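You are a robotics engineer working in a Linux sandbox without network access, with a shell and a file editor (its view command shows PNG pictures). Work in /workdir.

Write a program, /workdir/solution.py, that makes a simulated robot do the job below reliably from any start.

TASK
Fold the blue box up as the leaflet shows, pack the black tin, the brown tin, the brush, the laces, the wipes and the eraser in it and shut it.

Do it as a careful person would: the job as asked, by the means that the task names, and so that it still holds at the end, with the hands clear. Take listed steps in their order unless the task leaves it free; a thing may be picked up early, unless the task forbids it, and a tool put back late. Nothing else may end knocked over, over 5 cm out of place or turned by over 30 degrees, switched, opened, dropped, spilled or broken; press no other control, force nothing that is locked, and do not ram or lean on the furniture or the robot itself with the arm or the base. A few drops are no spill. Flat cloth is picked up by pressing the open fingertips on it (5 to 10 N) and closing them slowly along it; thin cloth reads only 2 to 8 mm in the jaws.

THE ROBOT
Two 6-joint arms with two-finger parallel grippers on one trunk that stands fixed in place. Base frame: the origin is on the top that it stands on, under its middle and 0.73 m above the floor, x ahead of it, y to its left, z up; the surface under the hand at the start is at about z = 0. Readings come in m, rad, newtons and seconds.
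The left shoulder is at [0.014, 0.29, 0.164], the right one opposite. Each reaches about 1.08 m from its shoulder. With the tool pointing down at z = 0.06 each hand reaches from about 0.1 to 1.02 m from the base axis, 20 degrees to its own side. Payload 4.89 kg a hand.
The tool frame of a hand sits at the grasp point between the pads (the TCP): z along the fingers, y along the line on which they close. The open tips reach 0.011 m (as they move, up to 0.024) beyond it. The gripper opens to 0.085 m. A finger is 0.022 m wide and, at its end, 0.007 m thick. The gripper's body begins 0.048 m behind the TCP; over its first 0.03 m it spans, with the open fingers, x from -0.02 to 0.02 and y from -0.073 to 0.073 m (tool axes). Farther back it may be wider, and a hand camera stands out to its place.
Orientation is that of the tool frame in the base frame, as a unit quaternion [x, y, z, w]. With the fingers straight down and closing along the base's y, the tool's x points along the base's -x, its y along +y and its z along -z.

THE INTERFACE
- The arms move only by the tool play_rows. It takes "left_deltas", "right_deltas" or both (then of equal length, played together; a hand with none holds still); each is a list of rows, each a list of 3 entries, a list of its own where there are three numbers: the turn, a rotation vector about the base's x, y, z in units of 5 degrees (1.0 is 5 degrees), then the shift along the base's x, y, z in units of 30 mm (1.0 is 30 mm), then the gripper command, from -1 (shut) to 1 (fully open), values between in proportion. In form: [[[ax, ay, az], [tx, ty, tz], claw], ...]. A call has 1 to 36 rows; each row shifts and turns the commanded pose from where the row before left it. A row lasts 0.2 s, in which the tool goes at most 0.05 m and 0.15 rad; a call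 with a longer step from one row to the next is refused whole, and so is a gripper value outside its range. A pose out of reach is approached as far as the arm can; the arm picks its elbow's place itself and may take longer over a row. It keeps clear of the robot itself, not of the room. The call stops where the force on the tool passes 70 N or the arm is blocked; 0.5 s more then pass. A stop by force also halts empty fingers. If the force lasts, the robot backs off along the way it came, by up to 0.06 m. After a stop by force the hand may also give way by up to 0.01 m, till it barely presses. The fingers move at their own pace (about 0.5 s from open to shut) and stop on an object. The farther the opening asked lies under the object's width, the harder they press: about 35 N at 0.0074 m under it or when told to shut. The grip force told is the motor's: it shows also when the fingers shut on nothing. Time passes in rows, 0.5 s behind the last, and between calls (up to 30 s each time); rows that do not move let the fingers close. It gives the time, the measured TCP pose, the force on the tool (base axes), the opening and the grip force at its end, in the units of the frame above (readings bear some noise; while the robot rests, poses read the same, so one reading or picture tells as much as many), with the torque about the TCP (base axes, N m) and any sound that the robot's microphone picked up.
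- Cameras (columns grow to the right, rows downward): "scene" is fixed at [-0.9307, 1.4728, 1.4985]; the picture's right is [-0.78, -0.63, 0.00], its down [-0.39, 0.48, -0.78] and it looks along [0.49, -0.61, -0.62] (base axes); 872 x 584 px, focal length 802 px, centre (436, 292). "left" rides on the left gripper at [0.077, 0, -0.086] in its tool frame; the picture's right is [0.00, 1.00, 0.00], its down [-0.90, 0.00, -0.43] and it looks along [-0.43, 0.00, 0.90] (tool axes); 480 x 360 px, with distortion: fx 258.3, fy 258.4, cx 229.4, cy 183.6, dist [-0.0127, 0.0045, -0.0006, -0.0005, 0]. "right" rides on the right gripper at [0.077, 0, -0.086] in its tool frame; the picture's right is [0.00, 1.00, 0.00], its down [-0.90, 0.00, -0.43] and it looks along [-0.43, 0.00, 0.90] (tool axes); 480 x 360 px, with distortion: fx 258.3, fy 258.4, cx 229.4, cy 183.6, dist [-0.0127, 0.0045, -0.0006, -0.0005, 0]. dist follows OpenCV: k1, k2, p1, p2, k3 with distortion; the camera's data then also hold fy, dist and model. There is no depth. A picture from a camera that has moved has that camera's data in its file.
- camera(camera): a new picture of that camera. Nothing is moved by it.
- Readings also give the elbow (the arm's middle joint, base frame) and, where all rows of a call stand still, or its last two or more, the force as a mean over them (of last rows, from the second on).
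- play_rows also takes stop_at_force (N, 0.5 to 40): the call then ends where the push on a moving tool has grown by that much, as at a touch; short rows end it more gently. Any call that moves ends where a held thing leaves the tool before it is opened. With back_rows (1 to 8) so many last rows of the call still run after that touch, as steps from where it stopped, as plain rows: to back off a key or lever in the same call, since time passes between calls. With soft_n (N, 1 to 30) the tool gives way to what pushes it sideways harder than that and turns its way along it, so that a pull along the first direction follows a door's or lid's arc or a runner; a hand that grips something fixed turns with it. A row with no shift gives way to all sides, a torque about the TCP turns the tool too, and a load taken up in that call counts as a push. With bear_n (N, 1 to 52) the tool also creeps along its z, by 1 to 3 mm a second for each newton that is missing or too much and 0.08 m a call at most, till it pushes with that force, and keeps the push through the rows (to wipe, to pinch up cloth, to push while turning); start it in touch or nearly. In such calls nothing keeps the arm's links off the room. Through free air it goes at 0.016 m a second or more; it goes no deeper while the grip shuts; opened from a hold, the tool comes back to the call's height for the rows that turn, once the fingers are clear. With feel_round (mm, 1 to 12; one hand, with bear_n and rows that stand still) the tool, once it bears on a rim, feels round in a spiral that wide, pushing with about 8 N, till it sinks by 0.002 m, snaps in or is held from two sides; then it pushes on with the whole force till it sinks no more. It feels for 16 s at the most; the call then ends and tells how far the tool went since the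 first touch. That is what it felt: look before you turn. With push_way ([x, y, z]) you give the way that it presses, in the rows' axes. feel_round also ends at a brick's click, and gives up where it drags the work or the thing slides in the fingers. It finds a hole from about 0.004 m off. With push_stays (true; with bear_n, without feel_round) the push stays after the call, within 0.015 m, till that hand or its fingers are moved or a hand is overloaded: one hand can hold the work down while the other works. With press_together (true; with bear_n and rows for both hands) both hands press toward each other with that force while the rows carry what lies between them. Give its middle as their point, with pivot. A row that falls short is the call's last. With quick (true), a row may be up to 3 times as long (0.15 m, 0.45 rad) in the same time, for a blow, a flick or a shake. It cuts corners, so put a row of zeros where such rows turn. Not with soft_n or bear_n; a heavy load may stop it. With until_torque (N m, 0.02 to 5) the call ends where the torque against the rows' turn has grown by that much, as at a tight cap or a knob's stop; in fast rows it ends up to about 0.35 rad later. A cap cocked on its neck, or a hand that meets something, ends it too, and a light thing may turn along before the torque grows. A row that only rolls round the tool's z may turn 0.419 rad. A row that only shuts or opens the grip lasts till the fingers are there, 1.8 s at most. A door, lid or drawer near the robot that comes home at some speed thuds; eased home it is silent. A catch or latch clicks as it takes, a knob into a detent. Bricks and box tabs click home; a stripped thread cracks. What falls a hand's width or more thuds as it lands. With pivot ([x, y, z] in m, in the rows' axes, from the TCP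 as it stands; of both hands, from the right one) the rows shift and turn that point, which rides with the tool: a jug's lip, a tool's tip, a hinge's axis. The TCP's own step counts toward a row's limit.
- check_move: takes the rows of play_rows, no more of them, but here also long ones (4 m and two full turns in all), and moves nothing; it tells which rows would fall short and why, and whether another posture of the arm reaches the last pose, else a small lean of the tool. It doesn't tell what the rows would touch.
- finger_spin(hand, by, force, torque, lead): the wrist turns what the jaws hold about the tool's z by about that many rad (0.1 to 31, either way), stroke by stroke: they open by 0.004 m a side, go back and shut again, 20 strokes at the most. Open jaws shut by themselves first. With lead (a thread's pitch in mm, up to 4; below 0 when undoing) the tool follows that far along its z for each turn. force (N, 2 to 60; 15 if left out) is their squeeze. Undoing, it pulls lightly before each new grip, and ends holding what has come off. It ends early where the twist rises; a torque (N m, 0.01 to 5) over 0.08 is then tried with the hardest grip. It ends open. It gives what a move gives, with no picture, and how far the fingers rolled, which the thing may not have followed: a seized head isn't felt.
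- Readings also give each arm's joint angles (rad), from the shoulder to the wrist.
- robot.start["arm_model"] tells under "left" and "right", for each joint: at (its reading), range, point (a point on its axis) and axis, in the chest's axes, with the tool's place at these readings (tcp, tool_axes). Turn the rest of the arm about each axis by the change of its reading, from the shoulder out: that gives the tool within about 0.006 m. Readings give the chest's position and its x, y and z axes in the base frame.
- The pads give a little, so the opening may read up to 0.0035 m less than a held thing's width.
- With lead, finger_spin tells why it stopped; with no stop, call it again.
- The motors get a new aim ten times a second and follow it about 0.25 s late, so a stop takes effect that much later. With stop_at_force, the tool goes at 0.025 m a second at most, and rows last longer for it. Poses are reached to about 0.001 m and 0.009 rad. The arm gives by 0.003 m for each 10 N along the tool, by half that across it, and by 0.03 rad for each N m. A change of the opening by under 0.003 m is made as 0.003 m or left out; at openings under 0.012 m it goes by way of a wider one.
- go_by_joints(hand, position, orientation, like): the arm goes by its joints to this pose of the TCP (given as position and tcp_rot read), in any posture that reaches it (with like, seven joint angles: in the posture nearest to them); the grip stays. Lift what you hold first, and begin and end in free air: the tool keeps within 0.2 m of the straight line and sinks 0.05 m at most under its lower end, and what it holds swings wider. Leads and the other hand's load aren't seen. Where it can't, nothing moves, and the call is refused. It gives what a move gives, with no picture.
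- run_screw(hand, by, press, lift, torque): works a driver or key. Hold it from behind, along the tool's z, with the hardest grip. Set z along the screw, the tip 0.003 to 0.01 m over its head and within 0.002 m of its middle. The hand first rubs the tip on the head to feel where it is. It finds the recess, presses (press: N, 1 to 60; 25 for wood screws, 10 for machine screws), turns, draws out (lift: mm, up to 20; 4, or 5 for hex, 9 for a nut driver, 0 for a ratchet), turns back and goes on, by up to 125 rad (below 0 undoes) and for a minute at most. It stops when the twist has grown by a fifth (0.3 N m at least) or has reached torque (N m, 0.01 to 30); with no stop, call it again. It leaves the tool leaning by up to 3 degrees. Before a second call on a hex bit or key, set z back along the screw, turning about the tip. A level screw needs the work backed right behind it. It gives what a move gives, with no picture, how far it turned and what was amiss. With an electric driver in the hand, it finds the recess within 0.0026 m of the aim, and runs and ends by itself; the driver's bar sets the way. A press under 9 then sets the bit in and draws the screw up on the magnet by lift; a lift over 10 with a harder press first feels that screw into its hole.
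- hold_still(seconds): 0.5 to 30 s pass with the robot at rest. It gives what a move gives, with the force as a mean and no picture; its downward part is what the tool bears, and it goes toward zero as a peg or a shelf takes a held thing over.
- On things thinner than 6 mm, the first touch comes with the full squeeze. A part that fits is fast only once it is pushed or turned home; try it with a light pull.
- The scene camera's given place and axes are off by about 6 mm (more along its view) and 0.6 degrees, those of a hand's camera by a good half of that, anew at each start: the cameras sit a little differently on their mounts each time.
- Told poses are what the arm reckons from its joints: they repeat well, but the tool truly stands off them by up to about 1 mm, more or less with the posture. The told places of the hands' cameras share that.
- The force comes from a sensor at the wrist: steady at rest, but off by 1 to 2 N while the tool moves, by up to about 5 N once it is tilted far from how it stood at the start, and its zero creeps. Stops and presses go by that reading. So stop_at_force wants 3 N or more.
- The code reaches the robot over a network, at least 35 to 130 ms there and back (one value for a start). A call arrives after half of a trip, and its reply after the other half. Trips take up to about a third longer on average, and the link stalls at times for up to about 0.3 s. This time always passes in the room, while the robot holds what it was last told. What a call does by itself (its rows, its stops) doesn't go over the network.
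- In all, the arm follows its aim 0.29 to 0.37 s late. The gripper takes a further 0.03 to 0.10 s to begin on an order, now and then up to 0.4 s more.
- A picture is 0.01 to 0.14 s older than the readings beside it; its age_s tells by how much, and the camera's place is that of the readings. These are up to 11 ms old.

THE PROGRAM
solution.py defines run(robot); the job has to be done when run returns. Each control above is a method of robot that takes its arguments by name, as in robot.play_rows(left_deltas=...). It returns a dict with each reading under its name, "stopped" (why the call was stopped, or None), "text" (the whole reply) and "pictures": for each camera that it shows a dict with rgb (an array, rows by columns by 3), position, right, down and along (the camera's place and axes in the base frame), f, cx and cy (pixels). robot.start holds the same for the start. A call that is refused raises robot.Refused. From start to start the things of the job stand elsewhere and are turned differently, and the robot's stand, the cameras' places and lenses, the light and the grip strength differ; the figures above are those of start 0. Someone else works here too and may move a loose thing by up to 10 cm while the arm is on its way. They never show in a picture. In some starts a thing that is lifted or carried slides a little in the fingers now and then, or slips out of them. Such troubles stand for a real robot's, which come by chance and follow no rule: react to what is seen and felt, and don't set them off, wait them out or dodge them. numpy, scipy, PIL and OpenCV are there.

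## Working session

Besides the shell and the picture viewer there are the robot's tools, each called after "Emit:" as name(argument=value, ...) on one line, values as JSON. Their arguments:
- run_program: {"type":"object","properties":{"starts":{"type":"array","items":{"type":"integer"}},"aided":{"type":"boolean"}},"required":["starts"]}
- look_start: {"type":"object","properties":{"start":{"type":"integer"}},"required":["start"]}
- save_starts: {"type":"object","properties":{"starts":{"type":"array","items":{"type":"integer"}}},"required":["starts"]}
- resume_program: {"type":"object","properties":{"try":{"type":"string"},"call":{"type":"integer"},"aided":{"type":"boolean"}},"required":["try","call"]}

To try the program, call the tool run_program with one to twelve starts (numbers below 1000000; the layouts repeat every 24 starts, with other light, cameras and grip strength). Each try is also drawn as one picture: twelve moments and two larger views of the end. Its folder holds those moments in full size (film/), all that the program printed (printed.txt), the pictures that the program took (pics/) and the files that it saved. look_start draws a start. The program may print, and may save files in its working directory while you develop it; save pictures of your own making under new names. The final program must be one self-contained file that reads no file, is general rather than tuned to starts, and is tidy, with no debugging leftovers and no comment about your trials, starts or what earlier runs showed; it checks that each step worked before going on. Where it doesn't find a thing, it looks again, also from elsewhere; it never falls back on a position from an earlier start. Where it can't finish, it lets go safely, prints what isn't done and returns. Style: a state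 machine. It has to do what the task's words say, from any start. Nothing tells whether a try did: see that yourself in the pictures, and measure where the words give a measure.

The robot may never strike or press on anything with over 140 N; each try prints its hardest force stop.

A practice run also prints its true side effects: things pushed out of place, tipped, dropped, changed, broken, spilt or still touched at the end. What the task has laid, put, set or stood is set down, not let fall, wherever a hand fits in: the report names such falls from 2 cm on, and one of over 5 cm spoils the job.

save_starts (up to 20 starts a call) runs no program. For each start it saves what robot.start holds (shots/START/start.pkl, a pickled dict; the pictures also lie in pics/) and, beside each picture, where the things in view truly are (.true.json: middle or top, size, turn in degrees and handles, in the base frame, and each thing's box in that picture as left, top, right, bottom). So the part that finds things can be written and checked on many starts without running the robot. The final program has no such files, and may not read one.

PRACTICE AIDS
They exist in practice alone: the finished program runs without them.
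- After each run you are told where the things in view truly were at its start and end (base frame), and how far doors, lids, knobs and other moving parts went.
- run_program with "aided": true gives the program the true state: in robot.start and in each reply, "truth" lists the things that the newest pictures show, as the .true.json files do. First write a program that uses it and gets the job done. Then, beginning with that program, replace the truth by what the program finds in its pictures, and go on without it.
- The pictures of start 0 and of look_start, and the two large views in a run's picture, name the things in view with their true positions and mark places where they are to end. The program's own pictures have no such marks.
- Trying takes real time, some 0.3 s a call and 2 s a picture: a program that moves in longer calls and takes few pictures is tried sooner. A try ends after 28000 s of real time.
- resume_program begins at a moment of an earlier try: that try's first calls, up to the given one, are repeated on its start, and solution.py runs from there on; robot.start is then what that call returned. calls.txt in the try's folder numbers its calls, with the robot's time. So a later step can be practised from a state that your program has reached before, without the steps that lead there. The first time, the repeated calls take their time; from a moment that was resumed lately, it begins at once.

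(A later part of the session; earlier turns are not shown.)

```bash
cd /workdir && ls -la . src dev
```

```text
.:
total 80
drwxr-xr-x  9 agent agent  4096 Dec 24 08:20 .
drwxr-xr-x 22 root  root   4096 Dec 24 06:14 ..
drwxr-xr-x  2 agent agent  4096 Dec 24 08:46 __pycache__
drwxr-xr-x  2 agent agent  4096 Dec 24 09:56 dev
drwxr-xr-x  2 agent agent  4096 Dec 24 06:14 pics
drwxr-xr-x 74 agent agent  4096 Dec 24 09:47 runs
drwxr-xr-x 26 agent agent  4096 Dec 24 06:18 shots
-rw-r--r--  1 agent agent 30777 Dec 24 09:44 solution.py
drwxr-xr-x  2 agent agent  4096 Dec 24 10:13 src
drwxr-xr-x  3 agent agent  4096 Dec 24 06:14 start0

dev:
total 256
drwxr-xr-x 2 agent agent 4096 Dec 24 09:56 .
drwxr-xr-x 9 agent agent 4096 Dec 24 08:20 ..
-rw-r--r-- 1 agent agent 1198 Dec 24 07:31 b_arm_old.py
-rw-r--r-- 1 agent agent  451 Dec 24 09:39 build.py
-rw-r--r-- 1 agent agent 1344 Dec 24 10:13 data.py
-rw-r--r-- 1 agent agent 3023 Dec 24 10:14 dbg.py
-rw-r--r-- 1 agent agent  794 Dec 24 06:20 e1.py
-rw-r--r-- 1 agent agent 1344 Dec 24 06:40 e10.py
-rw-r--r-- 1 agent agent 1532 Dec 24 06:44 e11.py
-rw-r--r-- 1 agent agent 1324 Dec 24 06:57 e12.py
-rw-r--r-- 1 agent agent 1810 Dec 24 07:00 e13.py
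-rw-r--r-- 1 agent agent 1946 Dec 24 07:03 e14.py
-rw-r--r-- 1 agent agent 1266 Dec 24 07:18 e15.py
-rw-r--r-- 1 agent agent 1940 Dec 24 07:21 e16.py
-rw-r--r-- 1 agent agent 3128 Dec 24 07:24 e17.py
-rw-r--r-- 1 agent agent  202 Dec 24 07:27 e18.py
-rw-r--r-- 1 agent agent  574 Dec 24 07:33 e19.py
-rw-r--r-- 1 agent agent  989 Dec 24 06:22 e2.py
-rw-r--r-- 1 agent agent 1067 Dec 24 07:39 e20.py
-rw-r--r-- 1 agent agent 1079 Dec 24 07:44 e21.py
-rw-r--r-- 1 agent agent  833 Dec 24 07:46 e22.py
-rw-r--r-- 1 agent agent  610 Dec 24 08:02 e23.py
-rw-r--r-- 1 agent agent  204 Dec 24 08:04 e24.py
-rw-r--r-- 1 agent agent 1150 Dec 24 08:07 e25.py
-rw-r--r-- 1 agent agent 1043 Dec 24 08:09 e26.py
-rw-r--r-- 1 agent agent 1170 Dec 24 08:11 e27.py
-rw-r--r-- 1 agent agent 1262 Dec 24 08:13 e28.py
-rw-r--r-- 1 agent agent  726 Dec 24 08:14 e29.py
-rw-r--r-- 1 agent agent  953 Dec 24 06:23 e3.py
-rw-r--r-- 1 agent agent 1707 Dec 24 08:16 e30.py
-rw-r--r-- 1 agent agent 1231 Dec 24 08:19 e31.py
-rw-r--r-- 1 agent agent  640 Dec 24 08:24 e32.py
-rw-r--r-- 1 agent agent 2058 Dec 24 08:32 e33.py
-rw-r--r-- 1 agent agent 2275 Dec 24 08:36 e34.py
-rw-r--r-- 1 agent agent  663 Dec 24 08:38 e35.py
-rw-r--r-- 1 agent agent 1167 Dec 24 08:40 e36.py
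-rw-r--r-- 1 agent agent 1244 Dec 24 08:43 e37.py
-rw-r--r-- 1 agent agent  927 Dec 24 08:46 e38.py
-rw-r--r-- 1 agent agent 1025 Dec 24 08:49 e39.py
-rw-r--r-- 1 agent agent  965 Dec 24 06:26 e4.py
-rw-r--r-- 1 agent agent 3143 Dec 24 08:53 e40.py
-rw-r--r-- 1 agent agent 1773 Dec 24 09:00 e41.py
-rw-r--r-- 1 agent agent 2076 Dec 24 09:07 e42.py
-rw-r--r-- 1 agent agent  695 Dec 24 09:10 e43.py
-rw-r--r-- 1 agent agent 2207 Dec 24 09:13 e44.py
-rw-r--r-- 1 agent agent 1485 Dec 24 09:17 e45.py
-rw-r--r-- 1 agent agent 1103 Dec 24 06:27 e5.py
-rw-r--r-- 1 agent agent 1339 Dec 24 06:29 e6.py
-rw-r--r-- 1 agent agent 1318 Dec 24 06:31 e7.py
-rw-r--r-- 1 agent agent 1893 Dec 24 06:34 e8.py
-rw-r--r-- 1 agent agent  788 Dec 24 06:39 e9.py
-rw-r--r-- 1 agent agent 5180 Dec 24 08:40 f1.py
-rw-r--r-- 1 agent agent 1432 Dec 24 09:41 fake.py
-rw-r--r-- 1 agent agent 2048 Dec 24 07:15 layouts.py
-rw-r--r-- 1 agent agent 3526 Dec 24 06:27 lib.py
-rw-r--r-- 1 agent agent 1851 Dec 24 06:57 lib2.py
-rw-r--r-- 1 agent agent  903 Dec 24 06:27 mont.py
-rw-r--r-- 1 agent agent 4110 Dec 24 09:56 mounts.pkl
-rw-r--r-- 1 agent agent 1157 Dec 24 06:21 ortho.py
-rw-r--r-- 1 agent agent 2459 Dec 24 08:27 pack.py
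-rw-r--r-- 1 agent agent 1330 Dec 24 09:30 s1.py
-rw-r--r-- 1 agent agent 1903 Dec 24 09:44 s2.py

src:
total 88
drwxr-xr-x 2 agent agent  4096 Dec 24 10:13 .
drwxr-xr-x 9 agent agent  4096 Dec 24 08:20 ..
-rw-r--r-- 1 agent agent  9559 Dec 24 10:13 a_rig.py
-rw-r--r-- 1 agent agent  5867 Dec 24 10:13 b_things.py
-rw-r--r-- 1 agent agent  8486 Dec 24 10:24 c_room.py
-rw-r--r-- 1 agent agent 21204 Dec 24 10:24 d_plans.py
-rw-r--r-- 1 agent agent 20288 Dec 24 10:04 e_sight.py
-rw-r--r-- 1 agent agent  1515 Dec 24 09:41 f_cell.py
```

```bash
cd /workdir && cat src/a_rig.py src/b_things.py
```

```text
import itertools
import math
import re
from dataclasses import dataclass, field, replace
from functools import cached_property, partial

import cv2
import numpy as np
from scipy.spatial.transform import Rotation

UP = np.array([0.0, 0.0, 1.0])
DOWN = np.diag([-1.0, 1.0, -1.0])
OPEN = 0.085
FINGER_HALF = 0.011


class Trouble(Exception):
    """A step did not work out."""


class Bump(Trouble):
    """A hand met something."""


class Slip(Trouble):
    """A held thing left the fingers."""


def turn(degrees):
    """Rotation about the vertical."""
    c, s = arc(1.0, degrees)
    return np.array([[c, -s, 0.0], [s, c, 0.0], [0.0, 0.0, 1.0]])


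def rotation(vector):
    """Rotation by a rotation vector in degrees."""
    return cv2.Rodrigues(np.radians(np.array(vector, float)))[0]


def arc(radius, degrees):
    return radius * math.cos(math.radians(degrees)), radius * math.sin(math.radians(degrees))


def heading(degrees):
    """Level unit vector."""
    return np.array([*arc(1.0, degrees), 0.0])


def wrap(degrees, period=360.0):
    return (degrees + period / 2) % period - period / 2


def tip_length(width):
    """How far the fingertips reach beyond the TCP at an opening."""
    return float(np.interp(width, [0, 0.02, 0.03, 0.04, 0.05, 0.06, 0.07, 0.078, 0.085],
                           [0.0239, 0.0241, 0.0236, 0.0226, 0.0211, 0.019, 0.0163, 0.0137, 0.011]))


@dataclass(frozen=True)
class Pose:
    """A hand's pose, given by a point at its fingertips.

    yaw turns the hand about the vertical (0: camera toward -x), lean tips its body toward a level
    direction (a vector as long as the angle, in degrees), and offset tells where the point lies
    from the middle of the fingertips, along the tool's x and y.
    """
    point: tuple
    yaw: float = 0.0
    lean: tuple = (0.0, 0.0, 0.0)
    width: float = 0.0
    offset: tuple = (0.0, 0.0)

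    @cached_property
    def axes(self):
        return rotation((-self.lean[1], self.lean[0], 0.0)) @ turn(self.yaw) @ DOWN

    @cached_property
    def lever(self):
        return np.array([*self.offset, tip_length(self.width)])

    @cached_property
    def tcp(self):
        return np.array(self.point) - self.axes @ self.lever

    def but(self, **changes):
        return replace(self, **changes)

    def at_height(self, z):
        return self.but(point=(self.point[0], self.point[1], z))

    def shifted(self, by):
        return self.but(point=np.array(self.point) + by)

    def backed(self, distance):
        return self.shifted(-distance * self.axes[:, 2])

    def opened(self, width):
        return self.like(self.but(width=width))

    def like(self, other):
        """The same tool pose, told by the opening and the point of another."""
        return self.but(point=self.tcp + self.axes @ other.lever, width=other.width, offset=other.offset)

    def toward(self, other, part):
        def mix(a, b):
            return np.array(a, float) * (1 - part) + np.array(b, float) * part
        return other.but(point=mix(self.point, other.point), yaw=float(mix(self.yaw, other.yaw)),
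                         lean=mix(self.lean, other.lean))


class Rig:
    """The two arms, in a frame mirrored so that hand A is on the +y side, where the box's lid lies."""

    def __init__(self, robot, mirrored=False):
        self.robot = robot
        self.reply = robot.start
        self.set_sides(mirrored)

    def set_sides(self, mirrored):
        self.mirror = np.diag([1.0, -1.0 if mirrored else 1.0, 1.0])
        self.side = dict(zip("AB", ("right", "left") if mirrored else ("left", "right")))
        self.aim = {}
        for hand in "AB":
            self.aim[hand] = Pose((0, 0, 0), width=min(OPEN, self.opening(hand)))
            self.sync(hand)

    def read(self, hand, name):
        return np.array(self.reply[f"{self.side[hand]}_{name}"], float)

    def opening(self, hand):
        return float(self.read(hand, "grip_width"))

    def force(self, hand):
        return self.mirror @ self.read(hand, "contact_force")

    def measured(self, hand):
        """Where a hand is, told like the pose that it was last sent to."""
        axes = self.mirror @ Rotation.from_quat(self.read(hand, "tcp_rot")).as_matrix() @ self.mirror
        back = -axes[:, 2]
        level = math.hypot(back[0], back[1])
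        lean = np.array([back[0], back[1], 0.0]) * math.degrees(math.atan2(level, back[2])) / max(level, 1e-9)
        flat = Pose((0, 0, 0), 0.0, lean).axes.T @ axes
        joints = self.read(hand, "joint angles")
        rough = math.degrees(joints[0] - joints[6]) * (1 if hand == "B" else -1)
        yaw = rough + wrap(-math.degrees(math.atan2(flat[1, 0], flat[0, 0])) - rough)
        aim = self.aim[hand]
        point = self.mirror @ self.read(hand, "position") + axes @ aim.lever
        return aim.but(point=point, yaw=yaw, lean=lean)

    def sync(self, *hands):
        """Let the next move start from where the hands are."""
        for hand in hands:
            self.aim[hand] = self.measured(hand)

    def steps(self, ways, step, swing):
        """Cut the hands' ways (lists of poses, played together) into steps of one row each."""
        now = {hand: self.aim[hand] for hand in ways}
        steps = []
        for leg in range(max(len(way) for way in ways.values())):
            goals = {hand: way[min(leg, len(way) - 1)] for hand, way in ways.items()}
            now = {hand: now[hand].like(goals[hand]) for hand in ways}
            count = 1
            for hand, goal in goals.items():
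                angle = abs(goal.yaw - now[hand].yaw) + np.linalg.norm(np.subtract(goal.lean, now[hand].lean))
                shift = np.linalg.norm(np.subtract(goal.point, now[hand].point))
                count = max(count, math.ceil(angle / swing), math.ceil(shift / step))
            steps += [{hand: now[hand].toward(goals[hand], (i + 1) / count) for hand in ways} for i in range(count)]
            now = goals
        return steps

    def rows(self, steps):
        rows = {}
        for hand in steps[0]:
            poses = [self.aim[hand]] + [step[hand] for step in steps]
            rows[f"{self.side[hand]}_deltas"] = [
                [(Rotation.from_matrix(self.mirror @ b.axes @ a.axes.T @ self.mirror).as_rotvec(True) / 5).tolist(),
                 (self.mirror @ (b.tcp - a.tcp) / 0.03).tolist(), min(1.0, 2 * b.width / OPEN - 1)]
                for a, b in zip(poses, poses[1:])]
        return rows

    def go(self, step=0.04, swing=8.0, rest=0, guard=None, carrying=False, **ways):
        """Move the hands through poses.

        step (m) and swing (degrees) are the most for one row, rest is a number of still rows at the
        end, and guard a force at which the move ends with a Bump.
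        """
        ways = {hand: [way] if isinstance(way, Pose) else list(way) for hand, way in ways.items()}
        steps = self.steps(ways, step, swing)
        steps += steps[-1:] * rest
        options = {"stop_at_force": guard} if guard else {}
        while steps:
            part, steps = steps[:36], steps[36:]
            self.reply = self.robot.play_rows(**self.rows(part), **options)
            self.aim.update(part[-1])
            stopped = self.reply["stopped"]
            if not stopped and "out of reach" in self.reply["text"]:
                stopped = "a pose was out of reach"
            if stopped:
                self.sync("A", "B")
                row = re.search(r"row (\d+)", stopped)
                if "left the tool" not in stopped:
                    raise (Bump if "force" in stopped else Trouble)(stopped)
                if carrying or not row:
                    raise Slip(stopped)
                steps = part[int(row.group(1)) - 1:] + steps
                steps = self.steps({hand: [pose] for hand, pose in steps[0].items()}, step, swing) + steps[1:]

    def allows(self, hand, way):
        """Whether the robot finds every pose along a way in reach."""
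        steps = self.steps({hand: way}, 0.08, 30.0)
        steps = steps[::-math.ceil(len(steps) / 36)][::-1]
        try:
            return "fall short" not in self.robot.check_move(**self.rows(steps))["text"]
        except self.robot.Refused:
            return False

    def grip(self, hand, width, rest=2, **options):
        """Open or shut a hand where it is."""
        self.go(**{hand: self.aim[hand].opened(width)}, rest=rest, **options)

    def wait(self, seconds):
        self.reply = self.robot.hold_still(seconds=seconds)

    def require(self, condition, complaint):
        if not condition:
            raise Trouble(complaint)


@dataclass(frozen=True)
class Place:
    """A frame on the table."""
    x: float
    y: float
    yaw: float

    def at(self, x, y, z=0.0):
        return np.array([self.x, self.y, 0.0]) + turn(self.yaw) @ (x, y, z)

    def local(self, points):
        return (np.array(points) - (self.x, self.y, 0.0)) @ turn(self.yaw)

    def way(self, degrees):
        return heading(self.yaw + degrees)

    def frame(self, x, y, yaw=0.0):
        """A frame that is given within this one."""
        return Place(*self.at(x, y)[:2], self.yaw + yaw)

    def toward(self, other, part):
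        return Place(self.x + part * (other.x - self.x), self.y + part * (other.y - self.y),
                     self.yaw + part * (other.yaw - self.yaw))

    def apart(self, other, lever=0.15):
        """How far two frames differ, a turn counted at the end of a lever."""
        return math.hypot(self.x - other.x, self.y - other.y) + lever * math.radians(abs(self.yaw - other.yaw))


# ---------------------------------------------------------------------------------------------
# The things. The box's frame lies in the middle of its floor, with y toward the lid.

CARD = 0.003
FLOOR_X, FLOOR_Y = 0.1065, 0.0865
WALL = 0.0535
LID = 0.163


@dataclass(frozen=True)
class Panel:
    """A panel of the flat blank: it turns up about a hinge line, from which it lies toward out."""
    parent: str
    hinge: tuple
    out: float
    outline: tuple


def blank():
    def both(half):
        return tuple(half) + tuple((-x, y) for x, y in half[::-1])

    panels = {
        "floor": Panel("", (0, 0), 0, both([(0.1065, -0.0865), (0.1065, 0.0865)])),
        "front wall": Panel("floor", (0, -0.0865), -90, both([(0.1065, -0.1395), (0.1065, -0.0865)])),
        "wall top": Panel("front wall", (0, -0.1395), -90, both([(0.1032, -0.1465), (0.1032, -0.1395)])),
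        "inner wall": Panel("wall top", (0, -0.1465), -90, both([
            (0.043, -0.1972), (0.045, -0.2002), (0.074, -0.2002), (0.076, -0.1972), (0.101, -0.1972),
            (0.1032, -0.1465)])),
        "back wall": Panel("floor", (0, 0.0865), 90, both([(0.1065, 0.0865), (0.1065, 0.14)])),
        "lid": Panel("back wall", (0, 0.14), 90, both([(0.1016, 0.14), (0.1016, 0.303)])),
        "flap": Panel("lid", (0, 0.303), 90, both([(0.0973, 0.303), (0.0858, 0.348)])),
    }
    side = [(0.1065, -0.0835), (0.1595, -0.0835), (0.1595, 0.0835), (0.1065, 0.0835)]
    ear = [(0.11, 0.0835), (0.1576, 0.0835), (0.1576, 0.124), (0.1473, 0.1429), (0.11, 0.1429)]
    wing = [(0.1016, 0.1456), (0.1186, 0.1531), (0.1328, 0.1682), (0.143, 0.186), (0.1466, 0.201),
            (0.1466, 0.2793), (0.1016, 0.2968)]
    for name, sx, out in (("far", 1, 0), ("near", -1, 180)):
        panels[f"{name} side"] = Panel("floor", (sx * 0.1065, 0), out, tuple((sx * x, y) for x, y in side))
        panels[f"{name} wing"] = Panel("lid", (sx * 0.1016, 0.235), out, tuple((sx * x, y) for x, y in wing))
        for end, sy in (("front", -1), ("back", 1)):
            panels[f"{name} {end} ear"] = Panel(f"{name} side", (sx * 0.134, sy * 0.0835), sy * 90,
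                                                tuple((sx * x, sy * y) for x, y in ear))
    return panels


PANELS = blank()


@dataclass(frozen=True)
class Carton:
    """The box: where its floor lies, and how far each panel is turned up (degrees)."""
    place: Place
    angles: dict = field(default_factory=dict)

    def angle(self, name):
        return self.angles.get(name, 0.0)

    def bent(self, angles):
        return Carton(self.place, {**self.angles, **angles})

    def moved(self, place):
        return Carton(place, self.angles)

    @cached_property
    def frames(self):
        """For each panel the rotation and the shift that take its flat coordinates into the room."""
        frames = {"floor": (turn(self.place.yaw), self.place.at(0, 0))}
        for name, panel in PANELS.items():
            if panel.parent:
                axes, origin = frames[panel.parent]
                bend = rotation(heading(panel.out - 90) * self.angle(name))
                hinge = np.array([*panel.hinge, CARD / 2])
                frames[name] = axes @ bend, origin + axes @ (hinge - bend @ hinge)
        return frames

    def corners(self, name, z=CARD / 2):
        axes, origin = self.frames[name]
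        return np.array([(*xy, z) for xy in PANELS[name].outline]) @ axes.T + origin

    def rim(self):
        """Points along the edges of all panels."""
        points = []
        for name in PANELS:
            corners = self.corners(name)
            for a, b in zip(corners, np.roll(corners, 1, axis=0)):
                points.append(np.linspace(a, b, math.ceil(np.linalg.norm(b - a) / 0.02), endpoint=False))
        return np.concatenate(points)

    def distance(self, points):
        """How far points are from the nearest panel that does not lie flat."""
        gaps = [np.full(len(points), 1.0)]
        for name, (axes, origin) in self.frames.items():
            if axes[2, 2] < 0.999 or abs(origin[2]) > 0.002:
                low, high = np.min(PANELS[name].outline, axis=0), np.max(PANELS[name].outline, axis=0)
                gaps.append(block_distance((points - origin) @ axes, (*low, 0.0), (*high, CARD)))
        return np.min(gaps, axis=0)


@dataclass(frozen=True)
class Kind:
    """A thing to pack: its size, its colour, its place in the box and whether it is taken by its ends."""
    length: float
    width: float
    height: float
    colour: str
    slot: Place
    by_ends: bool = False

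    @property
    def round(self):
        return self.length == self.width


KINDS = {
    "black tin": Kind(0.052, 0.052, 0.021, "metal", Place(-0.064, 0.028, 0.0)),
    "brown tin": Kind(0.052, 0.052, 0.021, "metal", Place(0.04, -0.036, 90.0)),
    "brush": Kind(0.092, 0.032, 0.023, "wood", Place(-0.04, -0.034, 0.0)),
    "laces": Kind(0.075, 0.030, 0.018, "red", Place(0.037, 0.036, 90.0)),
    "wipes": Kind(0.066, 0.044, 0.020, "green", Place(-0.008, 0.038, 90.0), by_ends=True),
    "eraser": Kind(0.052, 0.030, 0.018, "white", Place(0.075, 0.028, 90.0), by_ends=True),
}


def block_distance(points, low, high):
    beyond = np.maximum(np.array(low) - points, points - np.array(high))
    return np.linalg.norm(np.maximum(beyond, 0), axis=1) + np.minimum(beyond.max(axis=1), 0)


def post_distance(points, x, y, radius, top):
    beyond = np.stack([np.hypot(points[:, 0] - x, points[:, 1] - y) - radius, points[:, 2] - top], axis=1)
    return np.linalg.norm(np.maximum(beyond, 0), axis=1) + np.minimum(beyond.max(axis=1), 0)


def item_distance(points, kind, place):
    if kind.round:
        return post_distance(points, place.x, place.y, kind.width / 2, kind.height)
    half = np.array([kind.length / 2, kind.width / 2, kind.height])
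    return block_distance(place.local(points), -half, half)
```

```bash
cd /workdir && cat src/c_room.py src/f_cell.py
```

```text
# ---------------------------------------------------------------------------------------------
# Room to move. Hands and arms are covered with balls (rows of x, y, z, radius).

ARM_BASE = np.array([0.06, -0.42, 0.164])
TABLE_BACK = -0.025
LEAFLET_HALF, LEAFLET_DEPTH, LEAFLET_TOP, LEAFLET_LEAN = 0.21, 0.193, 0.265, 30.0
HOME = {"A": Pose((0.27, 0.31, 0.24), -90.0), "B": Pose((0.28, -0.29, 0.2), 90.0)}


def other(hand):
    return "B" if hand == "A" else "A"


def hand_balls(pose):
    """The balls of a hand; the first four are its fingertips."""
    half = pose.width / 2
    balls = [(x, s * (half + 0.005), 0.005, 0.005) for x in (-0.007, 0.007) for s in (-1, 1)]
    for s in (-1, 1):
        balls += [(x, s * (half + 0.0065), h, 0.007) for x in (-0.005, 0.005) for h in (0.014, 0.028)]
        balls += [(0, s * (0.9 * half + 0.016), 0.054, 0.016), (0, s * (0.25 * half + 0.042), 0.088, 0.021),
                  (0.08, s * 0.018, 0.122, 0.023)]
    balls += [(-0.04, 0, 0.12, 0.02), (0, 0, 0.11, 0.04), (0, 0, 0.16, 0.044), (0, 0, 0.21, 0.048)]
    balls = np.array(balls)
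    local = balls[:, :3] * (1, 1, -1) + (0, 0, pose.lever[2])
    return np.c_[pose.tcp + local @ pose.axes.T, balls[:, 3]]


def arm_swing(wrist):
    """The first joint's angle for a wrist point, told from arm B's base."""
    return math.degrees(math.atan2(wrist[1], wrist[0]) - math.asin(0.134 / max(math.hypot(*wrist[:2]), 0.135)))


def unwound(hand, pose):
    """The same pose, with the yaw that keeps the last joint nearest the middle of its range."""
    side = -1.0 if hand == "A" else 1.0
    swing = side * arm_swing((pose.tcp - 0.242 * pose.axes[:, 2]) * (1, side, 1) - ARM_BASE)
    return pose.but(yaw=swing + wrap(pose.yaw - swing))


def arm_balls(hand, pose):
    """The balls of an arm (the first eight are its upper arm), and how well it reaches the pose (m)."""
    flip = np.array([1.0, -1.0 if hand == "A" else 1.0, 1.0])
    axes = pose.axes * flip[:, None] * flip
    wrist = pose.tcp * flip - 0.242 * axes[:, 2] - ARM_BASE
    radius = math.hypot(wrist[0], wrist[1])
    swing = arm_swing(wrist)
    ahead, across = heading(swing), heading(swing + 90)
    link = (axes[:, 2] @ ahead) * UP - axes[2, 2] * ahead
    knuckle = wrist - 0.0997 * link / np.linalg.norm(link)
    out, high = knuckle @ ahead, knuckle[2]
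    span = math.hypot(out, high)
    raised = math.atan2(out, high) - math.acos(min(1.0, (0.425 ** 2 + span ** 2 - 0.392 ** 2) / (0.85 * span)))
    elbow = 0.425 * (math.sin(raised) * ahead + math.cos(raised) * UP)
    parts = np.linspace(0, 1, 8)[:, None]
    points = np.concatenate([0.138 * across + parts * elbow,
                             (elbow + 0.007 * across) * (1 - parts) + (knuckle - 0.127 * across) * parts,
                             [knuckle - 0.06 * across, knuckle, (knuckle + wrist) / 2, wrist]])
    radii = [0.06] + [0.052] * 6 + [0.06, 0.058] + [0.043] * 6 + [0.05] * 5
    roll = abs(pose.yaw * flip[1] - swing)
    reach = min(span - 0.15, 0.79 - span, radius - 0.19, ARM_BASE[0] + points[7, 0] + 0.26, (178 - roll) / 400)
    return np.c_[(ARM_BASE + points) * flip, radii], reach


def ball_gap(a, b):
    return float((np.linalg.norm(a[:, None, :3] - b[None, :, :3], axis=2) - a[:, None, 3] - b[None, :, 3]).min())


def robot_distance(points):
    """How far points are from the camera mast and from the arms' bases."""
    return np.min([post_distance(points, 0, 0, 0.05, 0.045), post_distance(points, 0, 0, 0.018, 2.0),
                   block_distance(points, (-0.13, -0.027, 0.09), (0.07, 0.027, 0.112)),
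                   post_distance(points, ARM_BASE[0], ARM_BASE[1], 0.075, 0.23),
                   post_distance(points, ARM_BASE[0], -ARM_BASE[1], 0.075, 0.23)], axis=0)


@dataclass(frozen=True)
class Room:
    """What stands on the table, and what hand B carries.

    The leaflet's frame lies on its foot line, with x pointing behind it. load is the carried item's
    kind and its turn against the hand.
    """
    leaflet: Place = None
    carton: Carton = None
    items: dict = field(default_factory=dict)
    load: tuple = None

    def but(self, **changes):
        return replace(self, **changes)

    def without(self, name):
        return self.but(items={key: place for key, place in self.items.items() if key != name})

    def distance(self, points):
        """How far points are from the leaflet, the items and the box."""
        gaps = [np.full(len(points), 1.0)]
        if self.leaflet:
            u, v, z = self.leaflet.local(points).T
            face = arc(1.0, LEAFLET_LEAN)[1] * z - arc(1.0, LEAFLET_LEAN)[0] * u
            beside = np.abs(v) - LEAFLET_HALF
            front = np.max([face, -u, z - LEAFLET_TOP, u - LEAFLET_DEPTH], axis=0)
            gaps.append(np.where((front > 0) & (beside > 0), np.hypot(front, beside), np.maximum(front, beside)))
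        gaps += [item_distance(points, KINDS[name], place) for name, place in self.items.items()]
        if self.carton:
            gaps.append(self.carton.distance(points))
        return np.min(gaps, axis=0)

    def load_balls(self, pose):
        kind, twist = self.load
        frame = Place(pose.point[0], pose.point[1], pose.yaw + twist)
        x, y = kind.length / 2 - 0.011, kind.width / 2 - 0.011
        return np.array([(*frame.at(i * x, j * y, pose.point[2]), 0.012) for i in (-1, 0, 1) for j in (-1, 1)])

    def gap(self, beside=None, **poses):
        """The least clearance or reach to spare (m) of hands at poses, with another hand beside them."""
        gaps, bodies = [], []
        for hand, pose in {**poses, **(beside or {})}.items():
            fingers = hand_balls(pose)
            arm, reach = arm_balls(hand, pose)
            bodies.append(np.concatenate([fingers, arm]))
            if hand in poses:
                load = [self.load_balls(pose)] if self.load and hand == "B" else []
                balls = np.concatenate([fingers, arm[3:], *load])
                upper = fingers[fingers[:, 3] > 0.01]
                near = np.minimum(robot_distance(balls[:, :3]), self.distance(balls[:, :3])) - balls[:, 3]
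                gaps += [reach, near.min(), (upper[:, 2] - upper[:, 3]).min(), ball_gap(fingers, arm[:8]),
                         max(pose.point[0] - TABLE_BACK, pose.point[2] * 10)]
        if len(bodies) == 2:
            gaps.append(ball_gap(*bodies) - 0.008)
        return float(min(gaps))

    def least_gap(self, moments, floor=-1.0, beside=None):
        """The least gap over moments (each a dict of poses); it gives up below floor."""
        least = 1.0
        for poses in moments:
            least = min(least, self.gap(beside, **poses))
            if least < floor:
                break
        return least

    def carton_gap(self, carton):
        """Clearance of the box at a place. Card that lies flat passes under the robot's feet."""
        rim = carton.rim()
        gaps = np.r_[self.but(carton=None).distance(rim), robot_distance(rim[rim[:, 2] > 0.012])]
        return float(gaps.min())


def best_of(choices, gap_of, enough):
    """The first choice with enough clearance, or else the one with the most; gives (choice, gap)."""
    best, most = None, -1.0
    for choice in choices:
        gap = gap_of(choice, most)
        if gap > most:
            best, most = choice, gap
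        if most >= enough:
            break
    return best, most


def routes(hand, start, goal):
    """Ways from one pose to another: up, across (straight or through open room) and down."""
    low = max(start.point[2], goal.point[2])
    for z in [low] + [z for z in (0.1, 0.15, 0.22, 0.3, 0.36) if z > low + 0.01]:
        a, b = start.at_height(z), goal.at_height(z)
        yield [a, b, goal]
        yield [a, b.but(yaw=a.yaw, lean=a.lean), b, goal]
        yield [a, a.but(yaw=b.yaw, lean=b.lean), b, goal]
        for x, y in ((0.22, 0.12), (0.27, 0.24), (0.33, 0.33)):
            via = a.but(point=(x, y if hand == "A" else -y, z), lean=(0.0, 0.0, 0.0))
            yield [a, via, via.but(yaw=b.yaw), b, goal]


def sighting(hand, target, yaw, height, tilt=10.0, width=0.0):
    """A pose that holds the hand's camera at a height, with a target in the middle of its free view."""
    pose = Pose((0, 0, 0), yaw, heading(yaw) * tilt, width)
    eye = np.array([target[0], target[1], height]) - heading(yaw) * height * math.tan(math.radians(11 - tilt))
    return unwound(hand, pose.but(point=eye - pose.axes @ (np.array([0.077, 0.0, -0.086]) - pose.lever)))


# ---------------------------------------------------------------------------------------------
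# Moving about.

class Cell:
    """The robot among the things on the table."""

    def __init__(self, robot):
        self.rig = Rig(robot)
        self.room = Room()

    def travel(self, hand, goal, make_way=True):
        """Take a hand through free air to a pose."""
        rig, room, rest = self.rig, self.room, other(hand)
        start = rig.aim[hand].like(goal)
        still = {rest: rig.aim[rest]}

        def gap_of(way, floor):
            steps = rig.steps({hand: way}, 0.025, 12.0)
            return room.least_gap(steps[::3] + steps[1::3] + steps[2::3], floor, still)

        enough = min(0.012, room.gap(still, **{hand: start}), room.gap(**{hand: goal})) - 0.002
        ways = list(routes(hand, start, goal))
        for _ in range(4):
            way, gap = best_of(ways, gap_of, enough)
            if gap < min(enough - 0.004, 0.003):
                break
            if rig.allows(hand, way):
                rig.go(**{hand: way}, rest=1, carrying=bool(room.load) and hand == "B")
                return rig.sync(hand)
            ways = [w for w in ways if w is not way]
        if not make_way:
            raise Trouble(f"no free way for the {rig.side[hand]} hand")
        self.go_home(rest, make_way=False)
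        self.travel(hand, goal, make_way=False)

    def go_home(self, hand, make_way=True):
        self.travel(hand, HOME[hand].but(width=self.rig.aim[hand].width), make_way)
```

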